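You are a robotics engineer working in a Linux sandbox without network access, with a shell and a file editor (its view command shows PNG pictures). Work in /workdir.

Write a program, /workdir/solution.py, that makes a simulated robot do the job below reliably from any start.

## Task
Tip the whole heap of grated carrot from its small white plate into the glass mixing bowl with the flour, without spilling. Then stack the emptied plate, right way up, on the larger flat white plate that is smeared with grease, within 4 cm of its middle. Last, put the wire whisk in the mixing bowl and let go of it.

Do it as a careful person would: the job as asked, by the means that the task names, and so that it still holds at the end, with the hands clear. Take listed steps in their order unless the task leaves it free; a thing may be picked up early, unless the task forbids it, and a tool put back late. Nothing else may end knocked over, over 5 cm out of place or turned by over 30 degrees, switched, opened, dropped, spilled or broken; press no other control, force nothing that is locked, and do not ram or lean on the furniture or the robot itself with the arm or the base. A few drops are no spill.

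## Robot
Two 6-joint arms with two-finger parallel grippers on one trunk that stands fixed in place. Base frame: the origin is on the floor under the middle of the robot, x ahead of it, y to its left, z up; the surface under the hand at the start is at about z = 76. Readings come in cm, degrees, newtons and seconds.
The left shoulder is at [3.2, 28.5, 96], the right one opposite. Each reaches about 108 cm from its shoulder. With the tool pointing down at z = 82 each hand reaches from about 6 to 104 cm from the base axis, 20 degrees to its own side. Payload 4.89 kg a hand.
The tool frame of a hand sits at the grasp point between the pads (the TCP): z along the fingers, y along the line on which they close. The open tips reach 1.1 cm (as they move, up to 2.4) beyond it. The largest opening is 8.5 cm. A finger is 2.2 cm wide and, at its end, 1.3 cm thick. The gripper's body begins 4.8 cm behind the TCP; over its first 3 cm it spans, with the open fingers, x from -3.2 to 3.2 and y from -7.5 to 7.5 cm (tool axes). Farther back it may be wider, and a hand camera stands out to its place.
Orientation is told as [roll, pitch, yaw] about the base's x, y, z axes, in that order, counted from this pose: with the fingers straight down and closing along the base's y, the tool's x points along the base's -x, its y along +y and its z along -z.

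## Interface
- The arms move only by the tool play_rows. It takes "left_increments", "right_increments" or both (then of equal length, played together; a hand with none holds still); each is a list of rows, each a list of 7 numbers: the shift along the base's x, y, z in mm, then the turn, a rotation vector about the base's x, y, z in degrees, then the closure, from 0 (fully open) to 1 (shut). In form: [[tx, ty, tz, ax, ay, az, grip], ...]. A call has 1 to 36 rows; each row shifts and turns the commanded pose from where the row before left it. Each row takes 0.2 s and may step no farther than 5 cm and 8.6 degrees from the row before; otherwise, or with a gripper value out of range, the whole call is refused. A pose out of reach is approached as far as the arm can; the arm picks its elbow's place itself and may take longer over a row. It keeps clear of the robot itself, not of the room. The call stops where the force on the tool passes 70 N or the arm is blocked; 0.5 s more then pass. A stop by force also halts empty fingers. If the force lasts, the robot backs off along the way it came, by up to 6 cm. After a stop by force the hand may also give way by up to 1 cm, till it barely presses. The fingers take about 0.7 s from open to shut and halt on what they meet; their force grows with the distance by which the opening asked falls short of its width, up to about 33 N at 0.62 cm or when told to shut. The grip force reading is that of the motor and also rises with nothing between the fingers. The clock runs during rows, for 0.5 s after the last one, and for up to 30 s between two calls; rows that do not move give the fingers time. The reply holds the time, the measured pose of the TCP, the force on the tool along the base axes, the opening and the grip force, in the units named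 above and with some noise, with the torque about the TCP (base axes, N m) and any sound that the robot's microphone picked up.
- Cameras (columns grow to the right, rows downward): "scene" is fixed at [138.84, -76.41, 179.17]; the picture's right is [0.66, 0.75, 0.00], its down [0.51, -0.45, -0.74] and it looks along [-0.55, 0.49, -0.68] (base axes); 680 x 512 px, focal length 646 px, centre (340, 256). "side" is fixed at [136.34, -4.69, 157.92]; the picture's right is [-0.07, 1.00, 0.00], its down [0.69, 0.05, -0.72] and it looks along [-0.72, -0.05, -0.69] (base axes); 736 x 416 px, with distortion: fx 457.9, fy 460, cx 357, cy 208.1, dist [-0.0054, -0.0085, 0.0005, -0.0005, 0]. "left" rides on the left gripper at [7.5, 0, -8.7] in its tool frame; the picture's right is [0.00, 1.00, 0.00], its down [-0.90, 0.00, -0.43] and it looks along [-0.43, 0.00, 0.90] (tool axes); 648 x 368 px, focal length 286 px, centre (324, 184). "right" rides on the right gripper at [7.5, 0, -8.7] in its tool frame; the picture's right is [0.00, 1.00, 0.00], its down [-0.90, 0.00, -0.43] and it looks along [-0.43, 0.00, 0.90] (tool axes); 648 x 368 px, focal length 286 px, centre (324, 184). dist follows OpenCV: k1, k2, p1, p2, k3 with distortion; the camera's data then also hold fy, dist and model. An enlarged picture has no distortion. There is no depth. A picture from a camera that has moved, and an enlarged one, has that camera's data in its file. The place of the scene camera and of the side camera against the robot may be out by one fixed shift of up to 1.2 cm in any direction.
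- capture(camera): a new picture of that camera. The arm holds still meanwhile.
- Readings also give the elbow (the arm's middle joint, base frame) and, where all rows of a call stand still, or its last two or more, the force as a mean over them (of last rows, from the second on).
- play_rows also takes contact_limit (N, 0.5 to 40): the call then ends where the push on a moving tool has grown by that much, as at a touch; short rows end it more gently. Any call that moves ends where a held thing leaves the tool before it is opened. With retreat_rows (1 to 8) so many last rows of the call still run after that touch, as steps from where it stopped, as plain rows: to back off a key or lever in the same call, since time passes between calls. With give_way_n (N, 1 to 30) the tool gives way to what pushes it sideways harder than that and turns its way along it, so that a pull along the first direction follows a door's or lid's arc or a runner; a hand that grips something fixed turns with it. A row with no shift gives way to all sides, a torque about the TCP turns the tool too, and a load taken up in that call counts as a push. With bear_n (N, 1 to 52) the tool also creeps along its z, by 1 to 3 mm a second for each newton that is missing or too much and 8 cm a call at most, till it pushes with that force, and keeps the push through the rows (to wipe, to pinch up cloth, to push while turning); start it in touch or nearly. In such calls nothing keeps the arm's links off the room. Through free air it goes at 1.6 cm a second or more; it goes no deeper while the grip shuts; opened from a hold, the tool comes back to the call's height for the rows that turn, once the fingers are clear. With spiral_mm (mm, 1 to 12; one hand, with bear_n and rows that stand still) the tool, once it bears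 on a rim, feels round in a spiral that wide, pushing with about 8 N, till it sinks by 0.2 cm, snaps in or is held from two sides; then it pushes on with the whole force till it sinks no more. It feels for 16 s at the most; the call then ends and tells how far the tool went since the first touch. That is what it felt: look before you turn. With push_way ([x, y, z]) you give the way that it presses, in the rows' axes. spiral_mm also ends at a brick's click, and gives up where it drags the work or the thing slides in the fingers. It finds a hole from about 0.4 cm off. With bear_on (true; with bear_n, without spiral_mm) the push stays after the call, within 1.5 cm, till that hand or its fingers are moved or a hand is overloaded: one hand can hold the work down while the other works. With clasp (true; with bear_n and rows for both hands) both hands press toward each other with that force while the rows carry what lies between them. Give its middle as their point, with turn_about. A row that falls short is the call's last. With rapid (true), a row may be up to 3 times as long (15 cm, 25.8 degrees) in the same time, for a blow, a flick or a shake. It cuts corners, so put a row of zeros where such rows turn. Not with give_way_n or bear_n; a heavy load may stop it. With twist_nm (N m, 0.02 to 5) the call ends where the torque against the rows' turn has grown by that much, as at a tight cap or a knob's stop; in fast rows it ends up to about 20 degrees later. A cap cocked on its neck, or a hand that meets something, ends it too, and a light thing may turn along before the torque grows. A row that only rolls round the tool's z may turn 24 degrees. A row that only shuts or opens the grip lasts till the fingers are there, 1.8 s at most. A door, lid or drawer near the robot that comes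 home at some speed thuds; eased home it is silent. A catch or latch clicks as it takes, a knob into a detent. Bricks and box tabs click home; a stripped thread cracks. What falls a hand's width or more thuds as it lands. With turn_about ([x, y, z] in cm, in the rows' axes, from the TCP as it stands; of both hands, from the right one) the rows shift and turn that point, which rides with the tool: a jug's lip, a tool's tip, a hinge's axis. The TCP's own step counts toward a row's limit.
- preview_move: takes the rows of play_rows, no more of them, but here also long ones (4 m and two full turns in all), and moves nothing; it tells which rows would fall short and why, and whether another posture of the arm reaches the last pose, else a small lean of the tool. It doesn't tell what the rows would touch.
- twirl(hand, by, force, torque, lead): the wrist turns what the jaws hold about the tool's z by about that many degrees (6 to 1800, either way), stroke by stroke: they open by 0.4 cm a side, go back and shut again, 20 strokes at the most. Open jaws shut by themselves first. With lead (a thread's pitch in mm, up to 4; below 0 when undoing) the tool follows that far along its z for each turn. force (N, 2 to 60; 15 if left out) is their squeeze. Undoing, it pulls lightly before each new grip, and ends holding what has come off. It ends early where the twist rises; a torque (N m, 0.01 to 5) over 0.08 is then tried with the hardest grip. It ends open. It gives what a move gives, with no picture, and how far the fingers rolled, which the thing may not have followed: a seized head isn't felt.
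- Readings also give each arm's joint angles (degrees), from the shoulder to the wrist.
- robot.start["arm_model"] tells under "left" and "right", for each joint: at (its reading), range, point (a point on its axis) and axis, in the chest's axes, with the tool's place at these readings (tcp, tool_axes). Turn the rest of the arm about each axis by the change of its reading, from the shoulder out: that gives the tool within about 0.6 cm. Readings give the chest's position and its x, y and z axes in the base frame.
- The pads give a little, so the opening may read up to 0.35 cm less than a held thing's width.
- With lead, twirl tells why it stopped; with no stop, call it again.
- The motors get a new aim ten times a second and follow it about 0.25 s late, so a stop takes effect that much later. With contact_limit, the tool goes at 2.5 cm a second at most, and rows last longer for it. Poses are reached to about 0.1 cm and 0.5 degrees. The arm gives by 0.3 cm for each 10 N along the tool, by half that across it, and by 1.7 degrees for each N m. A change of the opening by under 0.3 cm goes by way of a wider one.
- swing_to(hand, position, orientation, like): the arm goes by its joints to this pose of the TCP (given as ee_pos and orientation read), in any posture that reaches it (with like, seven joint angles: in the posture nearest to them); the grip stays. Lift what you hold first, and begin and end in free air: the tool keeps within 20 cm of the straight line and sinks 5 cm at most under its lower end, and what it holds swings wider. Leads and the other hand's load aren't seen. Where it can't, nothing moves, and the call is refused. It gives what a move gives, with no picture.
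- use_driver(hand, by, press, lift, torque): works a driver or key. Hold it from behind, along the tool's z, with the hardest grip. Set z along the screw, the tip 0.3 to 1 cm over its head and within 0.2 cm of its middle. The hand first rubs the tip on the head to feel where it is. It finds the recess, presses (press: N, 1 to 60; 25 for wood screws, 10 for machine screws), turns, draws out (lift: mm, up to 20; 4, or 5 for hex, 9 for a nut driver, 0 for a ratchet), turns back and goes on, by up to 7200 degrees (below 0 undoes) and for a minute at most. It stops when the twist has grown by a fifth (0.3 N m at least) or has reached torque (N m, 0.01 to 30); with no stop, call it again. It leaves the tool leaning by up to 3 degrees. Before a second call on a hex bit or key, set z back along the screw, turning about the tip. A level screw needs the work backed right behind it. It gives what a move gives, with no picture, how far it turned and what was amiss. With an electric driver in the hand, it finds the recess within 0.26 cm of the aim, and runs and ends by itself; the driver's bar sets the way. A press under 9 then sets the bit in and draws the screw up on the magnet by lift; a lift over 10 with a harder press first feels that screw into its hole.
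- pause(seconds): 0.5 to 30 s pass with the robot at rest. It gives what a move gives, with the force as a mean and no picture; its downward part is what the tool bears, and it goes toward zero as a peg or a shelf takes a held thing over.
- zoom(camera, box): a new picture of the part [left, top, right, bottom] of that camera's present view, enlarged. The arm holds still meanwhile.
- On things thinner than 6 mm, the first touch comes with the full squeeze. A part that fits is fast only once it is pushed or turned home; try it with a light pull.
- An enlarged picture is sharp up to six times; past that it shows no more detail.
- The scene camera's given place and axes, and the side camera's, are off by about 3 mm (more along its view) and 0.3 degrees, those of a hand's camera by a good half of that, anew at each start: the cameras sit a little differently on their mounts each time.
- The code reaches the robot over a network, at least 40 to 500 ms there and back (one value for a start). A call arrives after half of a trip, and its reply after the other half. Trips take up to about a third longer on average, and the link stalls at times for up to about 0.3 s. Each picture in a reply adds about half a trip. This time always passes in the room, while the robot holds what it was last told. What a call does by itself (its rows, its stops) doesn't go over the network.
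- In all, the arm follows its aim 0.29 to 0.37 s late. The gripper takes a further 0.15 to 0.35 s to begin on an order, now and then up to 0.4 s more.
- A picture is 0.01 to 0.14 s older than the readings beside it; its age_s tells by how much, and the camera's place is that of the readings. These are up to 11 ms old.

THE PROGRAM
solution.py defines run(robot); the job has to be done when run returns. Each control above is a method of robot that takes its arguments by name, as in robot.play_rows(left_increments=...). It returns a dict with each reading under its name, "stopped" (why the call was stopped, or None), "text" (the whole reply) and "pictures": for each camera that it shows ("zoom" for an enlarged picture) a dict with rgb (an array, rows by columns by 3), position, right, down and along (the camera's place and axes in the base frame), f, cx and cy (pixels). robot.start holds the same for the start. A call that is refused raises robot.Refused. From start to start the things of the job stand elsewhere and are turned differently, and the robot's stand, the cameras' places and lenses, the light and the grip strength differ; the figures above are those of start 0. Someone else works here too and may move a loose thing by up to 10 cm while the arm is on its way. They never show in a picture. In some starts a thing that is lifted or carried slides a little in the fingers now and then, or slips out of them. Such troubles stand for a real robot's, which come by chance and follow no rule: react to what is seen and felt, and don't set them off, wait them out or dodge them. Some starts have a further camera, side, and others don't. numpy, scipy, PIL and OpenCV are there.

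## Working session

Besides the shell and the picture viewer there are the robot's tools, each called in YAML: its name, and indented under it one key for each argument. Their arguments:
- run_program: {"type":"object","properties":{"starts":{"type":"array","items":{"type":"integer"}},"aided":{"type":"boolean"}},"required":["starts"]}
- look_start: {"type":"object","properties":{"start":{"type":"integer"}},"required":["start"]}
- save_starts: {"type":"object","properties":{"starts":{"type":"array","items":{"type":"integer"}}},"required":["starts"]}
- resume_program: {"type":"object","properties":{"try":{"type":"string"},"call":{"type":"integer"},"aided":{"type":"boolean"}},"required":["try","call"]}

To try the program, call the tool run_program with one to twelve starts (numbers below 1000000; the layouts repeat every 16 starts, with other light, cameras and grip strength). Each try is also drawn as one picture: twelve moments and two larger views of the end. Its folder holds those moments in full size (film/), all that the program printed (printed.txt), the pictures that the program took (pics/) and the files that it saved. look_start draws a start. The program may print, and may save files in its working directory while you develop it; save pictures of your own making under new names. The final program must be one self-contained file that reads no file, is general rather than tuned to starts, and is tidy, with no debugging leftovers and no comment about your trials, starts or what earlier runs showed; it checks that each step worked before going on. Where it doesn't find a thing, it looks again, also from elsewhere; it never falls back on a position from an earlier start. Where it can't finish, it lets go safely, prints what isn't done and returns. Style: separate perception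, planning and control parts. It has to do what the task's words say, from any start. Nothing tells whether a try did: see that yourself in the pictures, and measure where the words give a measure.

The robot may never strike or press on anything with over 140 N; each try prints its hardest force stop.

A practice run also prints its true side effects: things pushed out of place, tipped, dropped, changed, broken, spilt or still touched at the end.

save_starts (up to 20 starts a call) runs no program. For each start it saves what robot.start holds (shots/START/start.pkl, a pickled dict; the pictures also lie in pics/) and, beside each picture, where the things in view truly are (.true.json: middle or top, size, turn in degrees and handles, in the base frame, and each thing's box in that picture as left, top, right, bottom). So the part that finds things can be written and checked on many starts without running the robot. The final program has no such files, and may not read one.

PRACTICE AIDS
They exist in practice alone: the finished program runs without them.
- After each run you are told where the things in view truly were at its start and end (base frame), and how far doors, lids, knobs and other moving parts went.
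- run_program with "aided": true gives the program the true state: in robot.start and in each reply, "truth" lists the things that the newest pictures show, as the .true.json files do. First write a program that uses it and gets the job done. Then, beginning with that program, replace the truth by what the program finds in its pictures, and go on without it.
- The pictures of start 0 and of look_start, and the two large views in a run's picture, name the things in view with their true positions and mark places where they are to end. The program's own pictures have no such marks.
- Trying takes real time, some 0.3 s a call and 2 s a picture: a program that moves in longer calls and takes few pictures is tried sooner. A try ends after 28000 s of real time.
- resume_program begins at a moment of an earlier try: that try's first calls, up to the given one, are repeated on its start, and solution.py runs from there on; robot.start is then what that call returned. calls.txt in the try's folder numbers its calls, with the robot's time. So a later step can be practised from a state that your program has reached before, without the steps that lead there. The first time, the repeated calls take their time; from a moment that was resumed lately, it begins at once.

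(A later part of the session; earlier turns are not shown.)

```bash
cd /workdir && cat src/c_plan.py
```

```text
# ======================================================================================
# Planning: poses and paths that are in reach and keep clear of the other things
# ======================================================================================

PINCH_GAP, PINCH_DEPTH = 1.4, 2.9       # the pads' opening; how far they go over the dish's rim
PINCH_DIP, HELD_DIP = 35.0, 28.0        # of the tool against the dish: going in, and once shut
CARRY_HEIGHT = BOWL.z + 5.8             # of the dish's rim, so that its foot clears the bowl
SAFE_TILT, FULL_TILT = 25.0, 120.0      # nothing slides yet; the dish's wall hangs plumb
SHAKES = (9.0,) + (14.5,) * 4           # strokes that loosen the shreds that cling
SHAKE_RISE = 3.0                        # keeps a dish that swings in the fingers off the bowl
WHISK_GAP = 4.2
WHISK_PITCH, WHISK_REST_PITCH = 19.0, 22.0      # as it is let go in the bowl; as it settles
ARM_GAP = 3.0


class Reach:
    """Rates paths of one hand, with its load, among the things and beside the other arm."""

    def __init__(self, arm, wrist_over, things, width=0.5, load=None, beside=None):
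        self.arm, self.wrist_over, self.things, self.beside = arm, wrist_over, things, beside
        self.balls = gripper_balls(width) if load is None else np.vstack([gripper_balls(width), load])

    def spheres(self, path):
        """Middles, for each pose of the path, and radii of spheres that cover hand and arm."""
        links = self.arm.solve(path, self.wrist_over)[2]
        return (np.concatenate([carry(path, self.balls[:, :3]), links], axis=1),
                np.concatenate([self.balls[:, 3], np.full(links.shape[1], LINK_RADIUS)]))

    def swept(self, path):
        points, radii = self.spheres(np.asarray(path))
        return np.column_stack([points.reshape(-1, 3), np.tile(radii, len(points))])

    def clearance(self, path):
        points, radii = self.spheres(path)
        gaps = [points[:, len(self.balls):, 2].min() - LINK_RADIUS - TABLE]
        for thing in self.things:
            aside = np.hypot(points[..., 0] - thing.x, points[..., 1] - thing.y) - thing.radius
            over = points[..., 2] - thing.z
            gap = np.where((aside > 0) & (over > 0), np.hypot(aside, over), np.maximum(aside, over))
            gaps.append((gap - radii).min())
        if self.beside is not None:
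            apart = np.linalg.norm(points[:, :, None] - self.beside[:, :3], axis=-1)
            gaps.append((apart - self.beside[:, 3] - radii[:, None]).min() - ARM_GAP)
        return min(gaps)

    def merit(self, path, room=3.5):
        """Up to 1 for a path with room to spare; under 0 for one that would hit or fall short."""
        joints, slack, _ = self.arm.solve(path, self.wrist_over)
        if np.abs(np.diff(joints, axis=0)).max(initial=0) > 60:
            return -1.0
        return min(1.0, self.clearance(path) / room, (slack.min() - 2) / 16)

    def ways(self, start, goal):
        """As (cost, poses): the straight way, ways up and back over things, and wide detours."""
        move, spin = step_between(start, goal)
        middle = shift(place_of(start) + move / 2) @ turn(spin, 0.5) @ shift(-place_of(start)) @ start
        inward = -heading(azimuth_of(place_of(middle) - self.arm.base))
        top = max(start[2, 3], goal[2, 3])
        yield 0.0, [start, goal]
        for back, rise in product((0, 6, 12, 20), (0, 6, 14)):
            cost = 0.02 + 0.004 * (back + rise)
            yield cost, [start, shift(back * inward + rise * UP) @ middle, goal]
            over = [shift(back * inward + (top + rise - end[2, 3]) * UP) @ end for end in (start, goal)]
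            yield cost + 0.03, [start, *over, goal]
        for offset in product((-14, 0, 14), (-30, -15, 0, 15, 30), (0, 12)):
            yield 0.1 + 0.005 * np.linalg.norm(offset), [start, shift(offset) @ middle, goal]

    def route(self, start, goal):
        """The best way to the goal; None if there is no free one."""
        utmost, options = self.merit(goal[None], 3.0) - 0.01, []
        for cost, way in sorted(self.ways(start, goal), key=lambda way: way[0]):
            options.append((self.merit(densify(way, 3, 8)[1:], 3.0), cost, way))
            if options[-1][0] >= utmost:
                break
        return best_of(options)


def best_of(options):
    """Of (merit, cost, plan) the plan with the most merit less its cost; None if none works."""
    working = [(merit - cost, index, plan) for index, (merit, cost, plan) in enumerate(options)
               if merit > 0]
    return max(working)[2] if working else None


def apart_from(thing, things):
    """The things that do not stand on or under the given one."""
    return [other for other in things if other.distance(thing) > thing.radius]


def leaning_pose(place, azimuth, lean):
    """The tool pointing down, but leaning by that much towards the azimuth."""
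    return shift(place) @ turn(UP, azimuth) @ turn(Y, -lean) @ TOOL_DOWN


def looking_pose(target, azimuth, off_vertical, distance):
    """A tool pose that shows the target in the free part of the hand camera's picture."""
    sight = leaning_pose(target, azimuth, off_vertical)[:3, 2]
    return leaning_pose(target - distance * sight, azimuth, off_vertical - 14) @ shift([-7.5, 0, 8.7])


def plan_look(reach, target, azimuth, off_vertical, distance):
    """The looking pose nearest to the wished one that is free and in reach."""
    options = []
    for aside, lower, farther in product((0, -15, 15, -30, 30), (0, -10, 10, 20), (0, 7, 15, 25)):
        pose = looking_pose(target, azimuth + aside, off_vertical + lower, distance + farther)
        options.append((reach.merit(pose[None], 7.0), abs(aside) / 500 + abs(lower) / 200 + farther / 150, pose))
    return best_of(options)


def plan_park(reach, pose, home):
    """The pose at home that is as level as the given one, turned as little as reach allows."""
    goals = {angle: shift(home) @ turn(UP, angle) @ shift(-place_of(pose)) @ pose
             for angle in range(-90, 91, 15)}
    return best_of((reach.merit(densify([pose, goal], 4, 8)[1:]), abs(angle) / 300, goal)
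                   for angle, goal in goals.items())


def rim_pinch(camera_side, dip, depth):
    """The tool's pose in the dish's frame: pads about the wall, at the dish's -x side."""
    along = turn(Y, dip)[:3, 0]
    pose = shift(-DISH.radius * X + (depth - TIP_REACH) * along)
    pose[:3, :3] = np.column_stack([camera_side * Y, np.cross(along, camera_side * Y), along])
    return pose


def pinch_depth(grip):
    """How far the fingertips reach over the rim of a dish that sits so in the tool."""
    x, y, z = carry(np.linalg.inv(grip), TIP_REACH * UP[None])[0]
    return np.array([DISH.radius - np.hypot(x, y), 0, z]) @ turn(Y, HELD_DIP)[:3, 0]


def level_pose(middle, azimuth):
    return shift(middle) @ turn(UP, azimuth)


@dataclass
class Grasp:
    """Tool poses on the way to a thing, and the thing's pose in the tool once it is held."""
    hover: np.ndarray
    way_down: list
    way_in: list
    grip: np.ndarray

    @property
    def sweep(self):
        return densify([self.hover, *self.way_down, self.way_in[-1], shift(12 * UP) @ self.way_in[-1]], 5, 10)


def plan_pinch(arm, dish, bowl, things):
    """Choose where to pinch the rim, and on which side the camera leaves room to pour.

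    Once the tips are over the rim, the lower finger rises to the wall, clear of the table.
    """
    others = apart_from(dish, things)
    reach, outward, options = Reach(arm, True, others, PINCH_GAP), azimuth_of(dish.middle - arm.base), []
    raised = shift(0.45 * turn(Y, PINCH_DIP)[:3, 2])
    for side in (-1, 1):
        grip = np.linalg.inv(rim_pinch(side, HELD_DIP, PINCH_DEPTH - 0.1))
        onward = max(merit - cost for merit, cost, _ in pour_options(arm, grip, bowl, others))
        outside, entry, deep = (rim_pinch(side, PINCH_DIP, depth) for depth in (-2.1, 0.8, PINCH_DEPTH))
        for aside in np.arange(-90, 91, 3.0):
            frame = level_pose(dish.middle, outward + aside)
            hover, ready = frame @ shift([-2, 0, 14]) @ outside, frame @ outside
            way_in = [frame @ entry, frame @ raised @ entry, frame @ raised @ deep]
            merit = reach.merit(densify([hover, ready, *way_in, shift(12 * UP) @ way_in[-1]], 3), 3.0)
            options.append((min(merit, onward), abs(aside) / 400 + (1 - merit) / 5,
                            Grasp(hover, [ready], way_in, grip)))
    return best_of(options)


@dataclass
class Pour:
    """The dish tips about its lip, which stays just short of the bowl's middle."""
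    bowl: Round
    grip: np.ndarray
    lip: float          # the lip's angle on the dish, from the side opposite the fingers
    azimuth: float      # the way the carrot slides at first
    swing: float        # by how much that way turns until the full tilt

    def tool(self, tilt):
        azimuth = self.azimuth + self.swing * np.clip((tilt - 20) / (FULL_TILT - 20), 0, 1)
        short = np.interp(tilt, (0, 80, FULL_TILT), (2.0, 2.0, 3.0))
        height = np.interp(tilt, (0, SAFE_TILT, 60, FULL_TILT),
                           (CARRY_HEIGHT, self.bowl.z + 3.0, self.bowl.z, self.bowl.z - 0.3))
        lip = level_pose([self.bowl.x, self.bowl.y, height] - short * heading(azimuth), azimuth)
        fingers = azimuth_of(self.grip[:3, :3].T @ place_of(self.grip))
        return (lip @ turn(Y, tilt) @ shift(-DISH.radius * X) @ turn(UP, -self.lip - fingers)
                @ np.linalg.inv(self.grip))

    def path(self, first, last, rise=0.0, step=3.0):
        count = 1 + int(np.ceil(abs(last - first) / step))
        return [shift(rise * UP) @ self.tool(tilt) for tilt in np.linspace(first, last, count)]

    @property
    def hover(self):
        return shift(7 * UP) @ self.tool(0)

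    @property
    def sweep(self):
        path = self.path(0, FULL_TILT, step=15)
        return np.array([self.hover, *path, shift((SHAKE_RISE + max(SHAKES)) * UP) @ path[-1]])


def pour_options(arm, grip, bowl, things):
    """Ways to tip the dish sideways, with the camera's side up, as (merit, cost, pour)."""
    loaded = Reach(arm, True, apart_from(bowl, things), load=carry_balls(grip, DISH_BALLS))
    bare = Reach(arm, True, [bowl])
    camera_side, outward = np.sign(grip[0, 1]), azimuth_of(bowl.middle - arm.base)
    for lip, aside, swing in product((55, 65, 75, 85), range(-50, 41, 10), (-30, -15, 0, 15, 30)):
        pour = Pour(bowl, grip, -camera_side * lip, outward + aside - camera_side * lip, swing)
        path = pour.sweep
        merit = min(loaded.merit(path), bare.merit(path, 2.0))
        yield merit, (lip - 55) / 300 + abs(swing) / 300 + abs(aside) / 1000, pour


@dataclass
class Placing:
    """Tool poses over a place and with the load at rest there, and the hand's next move."""
    hover: np.ndarray
    rest: np.ndarray
    onward: np.ndarray

    @property
    def sweep(self):
        return densify([self.hover, self.rest], 5, 10)


def plan_set_down(arm, grip, dish, things, now):
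    """Set the dish down at the given place, its far side first, and draw the fingers out."""
    others = apart_from(dish, things)
    loaded = Reach(arm, True, others, load=carry_balls(grip, DISH_BALLS))
    bare, tool, options = Reach(arm, True, others, 2.6), np.linalg.inv(grip), []
    for azimuth in np.arange(-60, 140, 5.0):
        foot = level_pose(dish.middle - DISH_DEPTH * UP, azimuth) @ shift(DISH_FOOT * X) @ turn(Y, 4)
        rest = foot @ shift(DISH_DEPTH * UP - DISH_FOOT * X) @ turn(UP, -azimuth_of(-place_of(tool))) @ tool
        placing = Placing(shift(13 * UP) @ rest, rest, 1.8 * UP - 4.6 * heading(azimuth_of(rest[:3, 2])))
        clear = shift(placing.onward + 0.6 * UP) @ rest
        merit = min(loaded.merit(placing.sweep),
                    bare.merit(densify([rest, clear, shift(14 * UP) @ clear], 3), 2.5))
        options.append((merit, abs(azimuth - azimuth_of(now[:3, 2])) / 600, placing))
    return best_of(options)


def plan_pick(arm, whisk, bowl, things):
    """Grip the whisk's handle across, leaning towards the wires so that the bowl is in reach."""
    reach, azimuth, options = Reach(arm, False, things, WHISK_GAP), azimuth_of(whisk[:3, 0]), []
    facing = azimuth + 180 * (heading(azimuth) @ (place_of(whisk) - arm.base) < 0)
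    hover = plan_look(reach, carry(whisk, 3 * X[None])[0], facing, 15, 33)
    for lean, flip, along in product((40, 34, 28, 20, 10, 0, -15), (0, 180), (-1.0, -2.5)):
        tips = carry(whisk, np.array([[along, 0, -1.0]]))[0] + 0.8 * abs(np.sin(np.radians(lean))) * UP
        grasp = leaning_pose(tips, azimuth, lean) @ turn(UP, flip) @ shift((0.1 - TIP_REACH) * UP)
        ready = grasp @ shift(-5.0 * UP)
        pick = Grasp(hover, [shift(10 * UP) @ ready, ready], [grasp], np.linalg.inv(grasp) @ whisk)
        merit = reach.merit(densify([*pick.way_down, grasp, shift(16 * UP) @ grasp], 3), 2.0)
        if merit > 0:
            merit = min(merit, max(option[0] for option in lay_options(arm, pick.grip, bowl, things)))
        options.append((merit, abs(lean - 28) / 200 + flip / 1000 + abs(along) / 30, pick))
    return best_of(options)


def on_rim(bowl, azimuth):
    """Where a whisk that points that way across the bowl's middle bears on the rim."""
    return level_pose(bowl.middle - (bowl.radius - 0.4) * heading(azimuth), azimuth)


def settled_whisk(bowl, azimuth):
    return on_rim(bowl, azimuth) @ turn(Y, WHISK_REST_PITCH) @ shift([-1.4, 0, HANDLE_RADIUS + 0.25])


def lay_options(arm, grip, bowl, things):
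    """Ways to lean the whisk on the rim with its wires in the bowl, as (merit, cost, placing)."""
    reach = Reach(arm, False, apart_from(bowl, things), WHISK_GAP, carry_balls(grip, WHISK_BALLS))
    to_tip = (bowl.radius - 0.4 + BOWL_INSIDE) / np.cos(np.radians(WHISK_PITCH)) - 2.2
    tool = shift([to_tip - WHISK_TIP, 0, HANDLE_RADIUS]) @ np.linalg.inv(grip)
    for aside in np.arange(-60, 61, 5.0):
        rim = on_rim(bowl, azimuth_of(bowl.middle - arm.base) + aside)
        pitched = rim @ turn(Y, WHISK_PITCH)
        lay = Placing(rim @ shift([-1, 0, 7.5]) @ tool, pitched @ tool, 4.0 * pitched[:3, 0])
        home = shift(0.7 * lay.onward) @ lay.rest
        path = [lay.hover, shift(2 * UP) @ lay.rest, lay.rest, home, home @ shift(-7 * UP)]
        yield reach.merit(densify(path, 3), 3.0), abs(aside) / 400, lay
```

```bash
cd /workdir && cat -n src/d_control.py | sed -n 1,330p
```

```text
     1	
     2	
     3	# ======================================================================================
     4	# Control: moving the hands, taking pictures, and the steps of the job with their checks
     5	# ======================================================================================
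     6	
     7	MAX_ROWS = 36
     8	ATTEMPTS = 8
     9	HOME = {"right": (60, -34, 118), "left": (55, 40, 118)}
    10	SAFE_HEIGHT = TABLE + 28
    11	WORKPLACE, WORKPLACE_REACH = (72, -5), 52       # the part of the table that is searched
    12	NEARBY = 13                                     # how far a thing may have been moved
    13	STACK_TOLERANCE = 3.2
    14	GOOD_PINCH, LEAST_PINCH = 2.2, 1.4              # of the fingers over the dish's rim
    15	
    16	# Places of the TCP, with azimuth and lean, from which the hands scan the table. The rounds
    17	# after the first three are only made while something is still missing.
    18	SCAN = [{"right": ((50, -28, 118), 0, 0), "left": ((50, 18, 118), 0, 0)},
    19	        {"right": ((66, -30, 115), 0, 12), "left": ((66, 20, 115), -10, 12)},
    20	        {"right": ((76, -38, 113), 25, 28), "left": ((76, 0, 113), -20, 22)},
    21	        {"left": ((78, 28, 116), -30, 20), "right": ((78, -16, 116), 10, 20)},
    22	        {"right": ((52, -40, 112), 50, 15), "left": ((52, 10, 112), -50, 15)}]
    23	
    24	
    25	class Trouble(Exception):
    26	    """A step did not work out."""
    27	
    28	
    29	@dataclass
    30	class Load:
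    31	    """A held thing: its pose in the tool, its shape, and the least opening that shows it."""
    32	    name: str
    33	    grip: np.ndarray
    34	    shape: np.ndarray
    35	    least_width: float
    36	    taken_at: np.ndarray = None
    37	
    38	
    39	class Hand:
    40	    """One arm with its gripper."""
    41	
    42	    def __init__(self, robot, side):
    43	        self.robot, self.side, self.reading = robot, side, robot.start
    44	        self.arm = Kinematics(robot.start, side)
    45	        self.gap = OPENING
    46	        self.load = self.other = None
    47	
    48	    def call(self, control, **arguments):
    49	        """Use a control of the robot and keep its readings; return why it stopped, if it did."""
    50	        try:
    51	            self.reading = self.other.reading = control(**arguments)
    52	        except self.robot.Refused as refusal:
    53	            raise Trouble(f"the robot refused a move ({refusal})") from refusal
    54	        return self.reading["stopped"]
    55	
    56	    def read(self, name):
    57	        return np.array(self.reading[f"{self.side}_{name}"], float)
    58	
    59	    @property
    60	    def pose(self):
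    61	        pose = shift(self.read("ee_pos"))
    62	        pose[:3, :3] = Rotation.from_euler("xyz", self.read("orientation"), degrees=True).as_matrix()
    63	        return pose @ TOOL_DOWN
    64	
    65	    @property
    66	    def width(self):
    67	        return float(self.read("width"))
    68	
    69	    @property
    70	    def wrist_over(self):
    71	        return bool(self.read("joint angles")[5] < 0)
    72	
    73	    def check_load(self):
    74	        if self.load and self.width < self.load.least_width:
    75	            name, self.load = self.load.name, None
    76	            raise Trouble(f"the {name} slipped out of the fingers")
    77	
    78	    def reach(self, things=(), beside=None):
    79	        load = carry_balls(self.load.grip, self.load.shape) if self.load else None
    80	        return Reach(self.arm, self.wrist_over, things, max(self.width, self.gap), load, beside)
    81	
    82	    def play(self, path, gaps=None, **options):
    83	        """Play one row for each step of the path; return why it was stopped, if it was."""
    84	        gaps = np.full(len(path) - 1, self.gap) if gaps is None else gaps
    85	        rows, self.gap = [], gaps[-1]
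    86	        for a, b, gap in zip(path, path[1:], gaps):
    87	            move, spin = step_between(a, b)
    88	            rows.append([*(10 * move), *spin, np.clip(1 - gap / OPENING, 0, 1)])
    89	        for part in np.array_split(np.array(rows), np.ceil(len(rows) / MAX_ROWS)):
    90	            stopped = self.call(self.robot.play_rows, **{f"{self.side}_increments": part.tolist()}, **options)
    91	            self.check_load()
    92	            self.other.check_load()
    93	            if stopped:
    94	                return stopped
    95	        return None
    96	
    97	    def move(self, *poses, step=3.0, angle=6.0, within=1.0, **options):
    98	        """Go smoothly through the poses, and check that the hand got there."""
    99	        stopped = self.play(eased([self.pose, *poses], step, angle), **options)
   100	        self.check_arrival(poses[-1], stopped, within)
   101	
   102	    def check_arrival(self, goal, stopped, within=1.0):
   103	        move, spin = step_between(self.pose, goal)
   104	        if stopped or np.linalg.norm(move) > within or np.linalg.norm(spin) > 4:
   105	            raise Trouble(f"the {self.side} hand did not get there ({stopped or 'it fell short'})")
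   106	
   107	    def feel(self, *poses, force, step=0.25):
   108	        """Creep through the poses until a touch; true if there was one."""
   109	        return bool(self.play(densify([self.pose, *poses], step, 2.0), contact_limit=force))
   110	
   111	    def travel(self, goal, things):
   112	        """Go to the goal by a way that keeps clear of the things and of the other arm."""
   113	        if goal is None:
   114	            raise Trouble(f"there is no free place for the {self.side} hand")
   115	        way = self.reach(things, self.other.reach().swept([self.other.pose])).route(self.pose, goal)
   116	        if way is None:
   117	            raise Trouble(f"there is no free way for the {self.side} hand")
   118	        step, angle = (2.5, 4.0) if self.load else (4.5, 8.0)
   119	        self.move(*way[1:], step=step, angle=angle)
   120	
   121	    def park(self, things):
   122	        """Go home; a load stays as level as it is."""
   123	        if self.load or self.wrist_over:
   124	            self.travel(plan_park(self.reach(), self.pose, HOME[self.side]), things)
   125	        else:
   126	            self.travel(leaning_pose(HOME[self.side], 0, 10), things)
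   127	
   128	    def set_posture(self, wrist_over, things):
   129	        """Hang the wrist over a nearly level tool, or point the tool down; done at home."""
   130	        if self.wrist_over == wrist_over:
   131	            return
   132	        self.park(things)
   133	        goal = leaning_pose(HOME[self.side], 0, 10)
   134	        if wrist_over:
   135	            goal = leaning_pose(HOME[self.side], 10, 90 - PINCH_DIP) @ turn(UP, 90)
   136	        joints = self.arm.solve(goal[None], wrist_over)[0][0]
   137	        orientation = Rotation.from_matrix((goal @ TOOL_DOWN)[:3, :3]).as_euler("xyz", degrees=True)
   138	        self.check_arrival(goal, self.call(
   139	            self.robot.swing_to, hand=self.side, position=place_of(goal).tolist(),
   140	            orientation=orientation.tolist(), like=np.insert(joints, 2, 0).tolist()))
   141	
   142	    def take(self, load):
   143	        """Shut the fingers on a thing."""
   144	        self.play([self.pose] * 4, np.zeros(3))
   145	        if not load.least_width < self.width < load.least_width + 1.2:
   146	            self.play([self.pose] * 4, np.full(3, self.width + 1.6))
   147	            self.move(self.pose @ shift(-5 * UP), step=1.0)
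   148	            raise Trouble("the fingers did not close on the thing")
   149	        self.load = replace(load, taken_at=self.pose)
   150	
   151	    def lift(self, height):
   152	        self.move(shift(height * UP) @ self.pose, step=1.5)
   153	
   154	    def put_back(self, gap):
   155	        """Lower the load, from right over it, to where it was taken from, and let go."""
   156	        self.feel(self.load.taken_at, force=5)
   157	        self.let_go(gap)
   158	        self.move(self.pose @ shift(-6 * UP), step=1.0)
   159	
   160	    def let_go(self, gap, rise=0.0):
   161	        """Open the fingers slowly, rising so that a finger under the thing sinks less."""
   162	        self.load = None
   163	        self.play([shift(height * UP) @ self.pose for height in np.linspace(0, rise, 7)],
   164	                  np.linspace(self.width + 0.2, gap, 6))
   165	
   166	    def shake(self, stroke):
   167	        low = self.pose
   168	        if self.play([low] + [shift(stroke * UP) @ low, low] * 4 + [low] * 3, rapid=True):
   169	            raise Trouble("the shaking was stopped")
   170	
   171	    def withdraw(self):
   172	        """Rise clear of the things on the table."""
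   173	        with suppress(Trouble):
   174	            self.feel(shift(max(0, SAFE_HEIGHT - self.pose[2, 3]) * UP) @ self.pose, force=20, step=0.5)
   175	
   176	
   177	class Eyes:
   178	    """Takes pictures, and blanks out what the robot hides in them."""
   179	
   180	    def __init__(self, robot, hands):
   181	        self.robot, self.hands = robot, {hand.side: hand for hand in hands}
   182	        self.start_poses = {hand.side: hand.pose for hand in hands}
   183	
   184	    def picture(self, hand):
   185	        return self.robot.capture(camera=hand.side)["pictures"][hand.side]
   186	
   187	    def close_up(self, camera, target, radius):
   188	        """An enlarged picture of what lies within the radius around the target."""
   189	        first = self.robot.start["pictures"][camera]
   190	        pose, size = camera_pose(first), first["rgb"].shape[1::-1]
   191	        if camera in self.hands:
   192	            pose = self.hands[camera].pose @ np.linalg.inv(self.start_poses[camera]) @ pose
   193	        ray = carry(np.linalg.inv(pose), target[None])[0]
   194	        scale = first["f"] / max(ray[2], 10.0)
   195	        middle = np.clip((first["cx"], first["cy"]) + scale * ray[:2], 0, size)
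   196	        box = np.clip([middle - scale * radius, middle + scale * radius], 0, size).astype(int)
   197	        return self.robot.zoom(camera=camera, box=box.ravel().tolist())["pictures"]["zoom"]
   198	
   199	    def views(self, *pictures, show_loads=False):
   200	        blockers = []
   201	        for hand in self.hands.values():
   202	            blockers.extend(skins(Reach(hand.arm, hand.wrist_over, (), hand.width).swept([hand.pose])))
   203	            if hand.load and not show_loads:
   204	                blockers.append(skins(carry_balls(hand.pose @ hand.load.grip, hand.load.shape)).reshape(-1, 3))
   205	        return [View(picture, blockers) for picture in pictures]
   206	
   207	
   208	class Job:
   209	    """The right hand handles the dish and the left the whisk; the idle one watches."""
   210	
   211	    def __init__(self, robot):
   212	        self.left, self.right = Hand(robot, "left"), Hand(robot, "right")
   213	        self.left.other, self.right.other = self.right, self.left
   214	        self.eyes = Eyes(robot, (self.left, self.right))
   215	        self.places = {}        # the round things that stand on the table, by name
   216	        self.whisk = None       # the whisk's pose, while it lies on the table
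   217	        self.dish_origin = None
   218	        self.poor_pinches = 0
   219	
   220	    @property
   221	    def things(self):
   222	        return list(self.places.values())
   223	
   224	    def run(self):
   225	        steps = [("tip the carrot into the bowl", self.tip_carrot),
   226	                 ("stack the emptied plate", self.stack_dish),
   227	                 ("put the whisk in the bowl", self.put_whisk)]
   228	        while steps and self.persist(*steps[0]):
   229	            steps.pop(0)
   230	        self.persist("let go and clear the hands", self.clear_hands)
   231	        print("Not done: " + "; ".join(name for name, _ in steps) + "." if steps else "The job is done.")
   232	
   233	    def persist(self, name, step):
   234	        """Try a step again and again, each time from how things then are."""
   235	        for _ in range(ATTEMPTS):
   236	            try:
   237	                step()
   238	                return True
   239	            except Trouble as trouble:
   240	                print(f"Trying to {name}: {trouble}.")
   241	                self.right.withdraw()
   242	                self.left.withdraw()
   243	        return False
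   244	
   245	    # ---- Keeping track of the things
   246	
   247	    def missing(self):
   248	        """The names of the things that are neither held nor known to stand somewhere."""
   249	        held = [hand.load.name for hand in (self.left, self.right) if hand.load]
   250	        return {*OUTLINES, *([WHISK] if self.whisk is None else [])} - {*self.places, *held}
   251	
   252	    def survey(self, *needed):
   253	        """If one of the needed things is missing, scan the table with the empty hands."""
   254	        if not self.missing() & set(needed):
   255	            return
   256	        for hand in (self.right, self.left):
   257	            if hand.load:
   258	                hand.park(self.things)
   259	            else:
   260	                hand.set_posture(False, self.things)
   261	        views = []
   262	        for count, stations in enumerate(SCAN, 1):
   263	            for side, station in stations.items():
   264	                hand = self.eyes.hands[side]
   265	                if not hand.load:
   266	                    hand.gap = OPENING
   267	                    hand.travel(leaning_pose(*station), self.things)
   268	                    views += self.eyes.views(self.eyes.picture(hand))
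   269	            if count >= 3:
   270	                self.search(views)
   271	                if not self.missing():
   272	                    return
   273	        for name in self.missing() & set(needed):
   274	            raise Trouble(f"the {name} cannot be found")
   275	
   276	    def search(self, views):
   277	        for thing in (DISH, STACKED_DISH, PLATTER, BOWL, *OBSTACLES):
   278	            if thing.name in self.missing():
   279	                found = find_round(views, thing.at(WORKPLACE), WORKPLACE_REACH)
   280	                if found:
   281	                    self.places[thing.name] = found
   282	        if WHISK in self.missing():
   283	            self.whisk = find_whisk(views, WORKPLACE, WORKPLACE_REACH)
   284	
   285	    def relocate(self, thing, views):
   286	        """Update the thing's place, and those of obstacles in view; return how far it moved."""
   287	        for name in [one.name for one in OBSTACLES if one.name in self.places]:
   288	            self.places[name] = find_round(views, self.places[name], NEARBY, False) or self.places[name]
   289	        before = self.places.pop(thing.name)
   290	        found = find_round(views, before, NEARBY)
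   291	        if found is None:
   292	            raise Trouble(f"the {thing.name} is no longer in sight")
   293	        self.places[thing.name] = found
   294	        return found.distance(before)
   295	
   296	    def confirm(self, thing, hand):
   297	        """A last look, from close by, that the thing is still where it was."""
   298	        known = self.places[thing.name]
   299	        seen = find_round(self.eyes.views(*self.look_with_both(hand, thing)), known, NEARBY)
   300	        if seen is None or seen.distance(known) > 2.0:
   301	            raise Trouble(f"the {thing.name} is not where it was")
   302	
   303	    def approach(self, hand, plan, look, watched=None):
   304	        """Hover as planned and look, until a look brings nothing new; return the last plan."""
   305	        news = np.inf
   306	        for _ in range(ATTEMPTS):
   307	            chosen = plan()
   308	            if chosen is None:
   309	                raise Trouble(f"the {hand.side} hand has no room or reach for it")
   310	            if watched:
   311	                self.watch(hand.other, watched, chosen.sweep)
   312	            hand.travel(chosen.hover, self.things)
   313	            if news < 1.5:
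   314	                return chosen
   315	            news = look()
   316	        raise Trouble("things do not stay where they are")
   317	
   318	    def watch(self, hand, thing, keep_off=()):
   319	        """Have the idle hand look at the thing from its own side, clear of the other arm's poses."""
   320	        hand.set_posture(False, self.things)
   321	        hand.gap = OPENING
   322	        reach = hand.reach(self.things, hand.other.reach().swept([hand.other.pose, *keep_off]))
   323	        inward = -65 * np.sign(hand.arm.base[1])
   324	        hand.travel(plan_look(reach, self.places[thing.name].middle, inward, 35, 40), self.things)
   325	
   326	    def look_with_both(self, hand, thing):
   327	        """Pictures of the thing's place from the working hand and from the watching one."""
   328	        target = self.places.get(thing.name, thing).middle + 4 * UP
   329	        return self.eyes.picture(hand), self.eyes.close_up(hand.other.side, target, 21)
   330	
```

```bash
cd /workdir && cat -n src/d_control.py | sed -n 330,700p
```

```text
   330	
   331	    def look_at(self, thing, hand):
   332	        return self.relocate(thing, self.eyes.views(*self.look_with_both(hand, thing)))
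   333	
   334	    def see_grip(self, pictures):
   335	        """Update how the dish sits in the hand; false if it is not seen there."""
   336	        hand = self.right
   337	        grip = find_held_dish(self.eyes.views(*pictures, show_loads=True), hand.pose, hand.load.grip)
   338	        if grip is not None:
   339	            hand.load.grip = grip
   340	        return grip is not None
   341	
   342	    def look_at_dish_over(self, thing):
   343	        """Update how the dish sits in the hand and where the thing under it stands."""
   344	        load, pictures = self.right.load, self.look_with_both(self.right, thing)
   345	        before = load.grip
   346	        if not self.see_grip(pictures):
   347	            raise Trouble("the plate is not seen in the hand")
   348	        return max(distance(load.grip, before), self.relocate(thing, self.eyes.views(*pictures)))
   349	
   350	    # ---- The dish
   351	
   352	    def pinch_is_deep(self, allowance=0.0):
   353	        """Whether the fingers are far enough over the rim; after a poor pinch less will do."""
   354	        wanted = max(LEAST_PINCH, GOOD_PINCH - allowance - 0.2 * self.poor_pinches)
   355	        deep = pinch_depth(self.right.load.grip) >= wanted
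   356	        self.poor_pinches += not deep
   357	        return deep
   358	
   359	    def pick_up_dish(self):
   360	        hand = self.right
   361	        self.left.park(self.things)
   362	        hand.set_posture(True, self.things)
   363	        hand.gap = PINCH_GAP
   364	        pinch = self.approach(
   365	            hand, lambda: plan_pinch(hand.arm, self.places[DISH.name], self.places[BOWL.name], self.things),
   366	            lambda: self.look_at(DISH, hand), watched=DISH)
   367	        hand.move(*pinch.way_down, step=0.5, contact_limit=8)
   368	        self.confirm(DISH, hand)
   369	        hand.feel(*pinch.way_in, force=4)
   370	        if distance(hand.pose, pinch.way_in[-1]) > 0.9:
   371	            hand.move(hand.pose @ shift(-5 * UP), step=1.0)
   372	            raise Trouble("the fingers did not get over the plate's rim")
   373	        hand.move(hand.pose @ shift(-0.1 * UP))
   374	        self.dish_origin = self.places.pop(DISH.name)
   375	        hand.take(Load(DISH.name, pinch.grip, DISH_BALLS, 0.15))
   376	        for height in (4, 8):
   377	            hand.lift(height)
   378	            if not (self.see_grip(self.look_with_both(hand, self.dish_origin)) and self.pinch_is_deep()):
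   379	                hand.put_back(PINCH_GAP)
   380	                self.places[DISH.name] = self.dish_origin
   381	                raise Trouble("the plate was sliding out of the fingers")
   382	
   383	    def set_dish_down(self, placing):
   384	        """Lower the dish from over its place until it bears, and draw the fingers out."""
   385	        hand = self.right
   386	        if not hand.feel(shift(-2 * UP) @ placing.rest, force=2.5):
   387	            raise Trouble("there is nothing under the plate")
   388	        hand.let_go(2.6, rise=0.6)
   389	        hand.move(shift(placing.onward) @ hand.pose, step=1.0)
   390	        hand.lift(14)
   391	
   392	    def put_dish_back(self):
   393	        hand = self.right
   394	        placing = plan_set_down(hand.arm, hand.load.grip, self.dish_origin, self.things, hand.load.taken_at)
   395	        if placing is None:
   396	            raise Trouble("there is no room to put the plate back")
   397	        hand.travel(placing.hover, self.things)
   398	        self.set_dish_down(placing)
   399	        self.places[DISH.name] = self.dish_origin
   400	
   401	    def carrot_on_dish(self, picture):
   402	        view, = self.eyes.views(picture, show_loads=True)
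   403	        return carrot_share(view, self.right.pose @ self.right.load.grip, DISH.radius - 1)
   404	
   405	    def carrot_in_bowl(self):
   406	        heap = shift(self.places[BOWL.name].middle - 6 * UP)
   407	        views = self.eyes.views(*self.look_with_both(self.right, BOWL))
   408	        return any(carrot_share(view, heap, BOWL.radius) > 0.02 for view in views)
   409	
   410	    def bowl_from_afar(self, bowl, reach):
   411	        """The score and the place that the fixed camera gives the bowl."""
   412	        views = self.eyes.views(self.eyes.close_up("scene", self.places[BOWL.name].middle, 14))
   413	        return best_places(views, bowl, reach, 0.1)[0]
   414	
   415	    def shake_off(self, pour):
   416	        """Shake the tipped dish as long as that frees shreds and the dish stays in the fingers."""
   417	        hand, shares = self.right, [1.0, 1.0]
   418	        for stroke in SHAKES:
   419	            pictures = self.look_with_both(hand, BOWL)
   420	            self.see_grip(pictures)
   421	            shares.append(self.carrot_on_dish(pictures[0]))
   422	            loose = distance(hand.load.grip, pour.grip) > 3.5 or pinch_depth(hand.load.grip) < 1.2
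   423	            if loose or not 0.003 < shares[-1] < 0.85 * shares[-3]:
   424	                return
   425	            hand.shake(stroke)
   426	
   427	    def tip_carrot(self):
   428	        hand = self.right
   429	        self.survey(DISH.name, BOWL.name)
   430	        if not hand.load:
   431	            self.pick_up_dish()
   432	        pour = self.approach(
   433	            hand, lambda: best_of(pour_options(hand.arm, hand.load.grip, self.places[BOWL.name], self.things)),
   434	            lambda: self.look_at_dish_over(BOWL), watched=BOWL)
   435	        if not self.pinch_is_deep(allowance=0.4):
   436	            self.put_dish_back()
   437	            raise Trouble("the plate had slid too far out of the fingers")
   438	        score, seen = self.bowl_from_afar(pour.bowl, 2.0)
   439	        hand.move(*pour.path(0, SAFE_TILT), step=2.0, angle=4.0)
   440	        if score > 0.25 and self.bowl_from_afar(seen, 0.3)[0] < score / 2:
   441	            hand.move(*pour.path(SAFE_TILT, 0), pour.hover, step=2.0, angle=4.0)
   442	            raise Trouble("the bowl is not where it was")
   443	        hand.move(*pour.path(SAFE_TILT, FULL_TILT), step=2.0, angle=3.0)
   444	        hand.lift(SHAKE_RISE)
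   445	        self.shake_off(pour)
   446	        landed = self.carrot_in_bowl()
   447	        hand.move(*pour.path(FULL_TILT, 0, SHAKE_RISE), pour.hover, angle=5.0, within=2.5)
   448	        emptied = self.eyes.close_up("left", place_of(hand.pose @ hand.load.grip), 12)
   449	        if self.carrot_on_dish(emptied) > 0.06:
   450	            raise Trouble("carrot is left on the plate")
   451	        if not landed:
   452	            raise Trouble("the carrot is not seen in the bowl")
   453	
   454	    def stack_dish(self):
   455	        hand = self.right
   456	        self.survey(DISH.name, PLATTER.name, BOWL.name)
   457	        if not hand.load:
   458	            off = self.places[DISH.name].distance(self.places[PLATTER.name])
   459	            if off < PLATTER.radius:
   460	                self.places[DISH.name] = STACKED_DISH.at(self.places[DISH.name].middle)
   461	            if off < STACK_TOLERANCE:
   462	                return
   463	            self.pick_up_dish()
   464	        placing = self.approach(
   465	            hand, lambda: plan_set_down(hand.arm, hand.load.grip, STACKED_DISH.at(self.places[PLATTER.name].middle),
   466	                                        self.things, hand.load.taken_at),
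   467	            lambda: self.look_at_dish_over(PLATTER), watched=PLATTER)
   468	        hand.move(shift(5 * UP) @ placing.rest, step=1.5)
   469	        self.confirm(PLATTER, hand)
   470	        self.set_dish_down(placing)
   471	        platter, views = self.places[PLATTER.name], self.eyes.views(*self.look_with_both(hand, PLATTER))
   472	        dish = find_round(views, STACKED_DISH.at(platter.middle), NEARBY)
   473	        self.places[PLATTER.name] = platter = find_round(views, platter, NEARBY) or platter
   474	        if dish is None or dish.distance(platter) > STACK_TOLERANCE:
   475	            raise Trouble("the plate is not seen in the middle of the greasy plate")
   476	        self.places[DISH.name] = dish
   477	
   478	    # ---- The whisk
   479	
   480	    def relocate_whisk(self, views):
   481	        before, self.whisk = self.whisk, find_whisk(views, place_of(self.whisk), NEARBY)
   482	        if self.whisk is None:
   483	            raise Trouble("the whisk is no longer in sight")
   484	        return np.linalg.norm(carry(self.whisk, WHISK_BALLS[:, :3]) - carry(before, WHISK_BALLS[:, :3]), axis=1).max()
   485	
   486	    def pick_up_whisk(self):
   487	        hand = self.left
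   488	        self.right.gap = hand.gap = OPENING
   489	        self.right.park(self.things)
   490	        pick = self.approach(
   491	            hand, lambda: plan_pick(hand.arm, self.whisk, self.places[BOWL.name], self.things),
   492	            lambda: self.relocate_whisk(self.eyes.views(self.eyes.close_up("left", carry(self.whisk, 7 * X[None])[0], 16))))
   493	        hand.gap = WHISK_GAP
   494	        hand.travel(pick.way_down[0], self.things)
   495	        hand.move(*pick.way_down[1:], step=0.5, contact_limit=8)
   496	        score, seen = fit_whisk(self.eyes.views(self.eyes.picture(hand)), self.whisk)
   497	        if score < 0.7 * WHISK_PROOF or abs((np.linalg.inv(self.whisk) @ seen)[1, 3]) > 0.9:
   498	            raise Trouble("the whisk is not where it was")
   499	        hand.feel(*pick.way_in, force=4)
   500	        if distance(hand.pose, pick.way_in[-1]) > 0.9:
   501	            raise Trouble("the fingers did not get around the whisk's handle")
   502	        grip = np.linalg.inv(hand.pose) @ self.whisk
   503	        hand.take(Load(WHISK, grip, WHISK_BALLS, 1.2))
   504	        hand.lift(16)
   505	
   506	    def lay_whisk(self):
   507	        """Rest the handle on the rim, slide the wires up to the far wall, and let go."""
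   508	        hand = self.left
   509	        lay = self.approach(
   510	            hand, lambda: best_of(lay_options(hand.arm, hand.load.grip, self.places[BOWL.name], self.things)),
   511	            lambda: self.look_at(BOWL, hand), watched=BOWL)
   512	        self.whisk = None
   513	        hand.move(shift(2.5 * UP) @ lay.rest, step=0.5, angle=3.0, contact_limit=8)
   514	        self.confirm(BOWL, hand)
   515	        if not hand.feel(shift(-2 * UP) @ lay.rest, force=1.5, step=0.08):
   516	            raise Trouble("the bowl's rim was not felt")
   517	        hand.move(shift(0.2 * UP) @ hand.pose)
   518	        hand.feel(shift(lay.onward) @ hand.pose, force=1.5, step=0.08)
   519	        hand.let_go(3.0)
   520	        hand.move(hand.pose @ shift(-10 * UP), step=1.0)
   521	
   522	    def whisk_in_bowl(self):
   523	        hand, bowl = self.left, self.places[BOWL.name]
   524	        outward, hand.gap = azimuth_of(bowl.middle - hand.arm.base), OPENING
   525	        reach = hand.reach(self.things, self.right.reach().swept([self.right.pose]))
   526	        hand.travel(plan_look(reach, bowl.middle - 5 * heading(outward), outward, 30, 38), self.things)
   527	        self.watch(self.right, BOWL)
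   528	        views = self.eyes.views(*self.look_with_both(hand, BOWL))
   529	        return any(fit_whisk(views, settled_whisk(bowl, outward + aside))[0] >= WHISK_PROOF
   530	                   for aside in sorted(range(-60, 61, 12), key=abs))
   531	
   532	    def put_whisk(self):
   533	        self.survey(BOWL.name)
   534	        if not self.left.load:
   535	            if self.whisk is None and self.whisk_in_bowl():
   536	                return
   537	            self.survey(WHISK)
   538	            self.pick_up_whisk()
   539	        self.lay_whisk()
   540	        if not self.whisk_in_bowl():
   541	            raise Trouble("the whisk is not seen in the bowl")
   542	
   543	    def clear_hands(self):
   544	        if self.right.load:
   545	            self.put_dish_back()
   546	        if self.left.load:
   547	            self.left.travel(shift(16 * UP) @ self.left.load.taken_at, self.things)
   548	            self.left.put_back(WHISK_GAP)
   549	        self.left.park(self.things)
   550	        self.right.park(self.things)
   551	
   552	
   553	def run(robot):
   554	    Job(robot).run()
```

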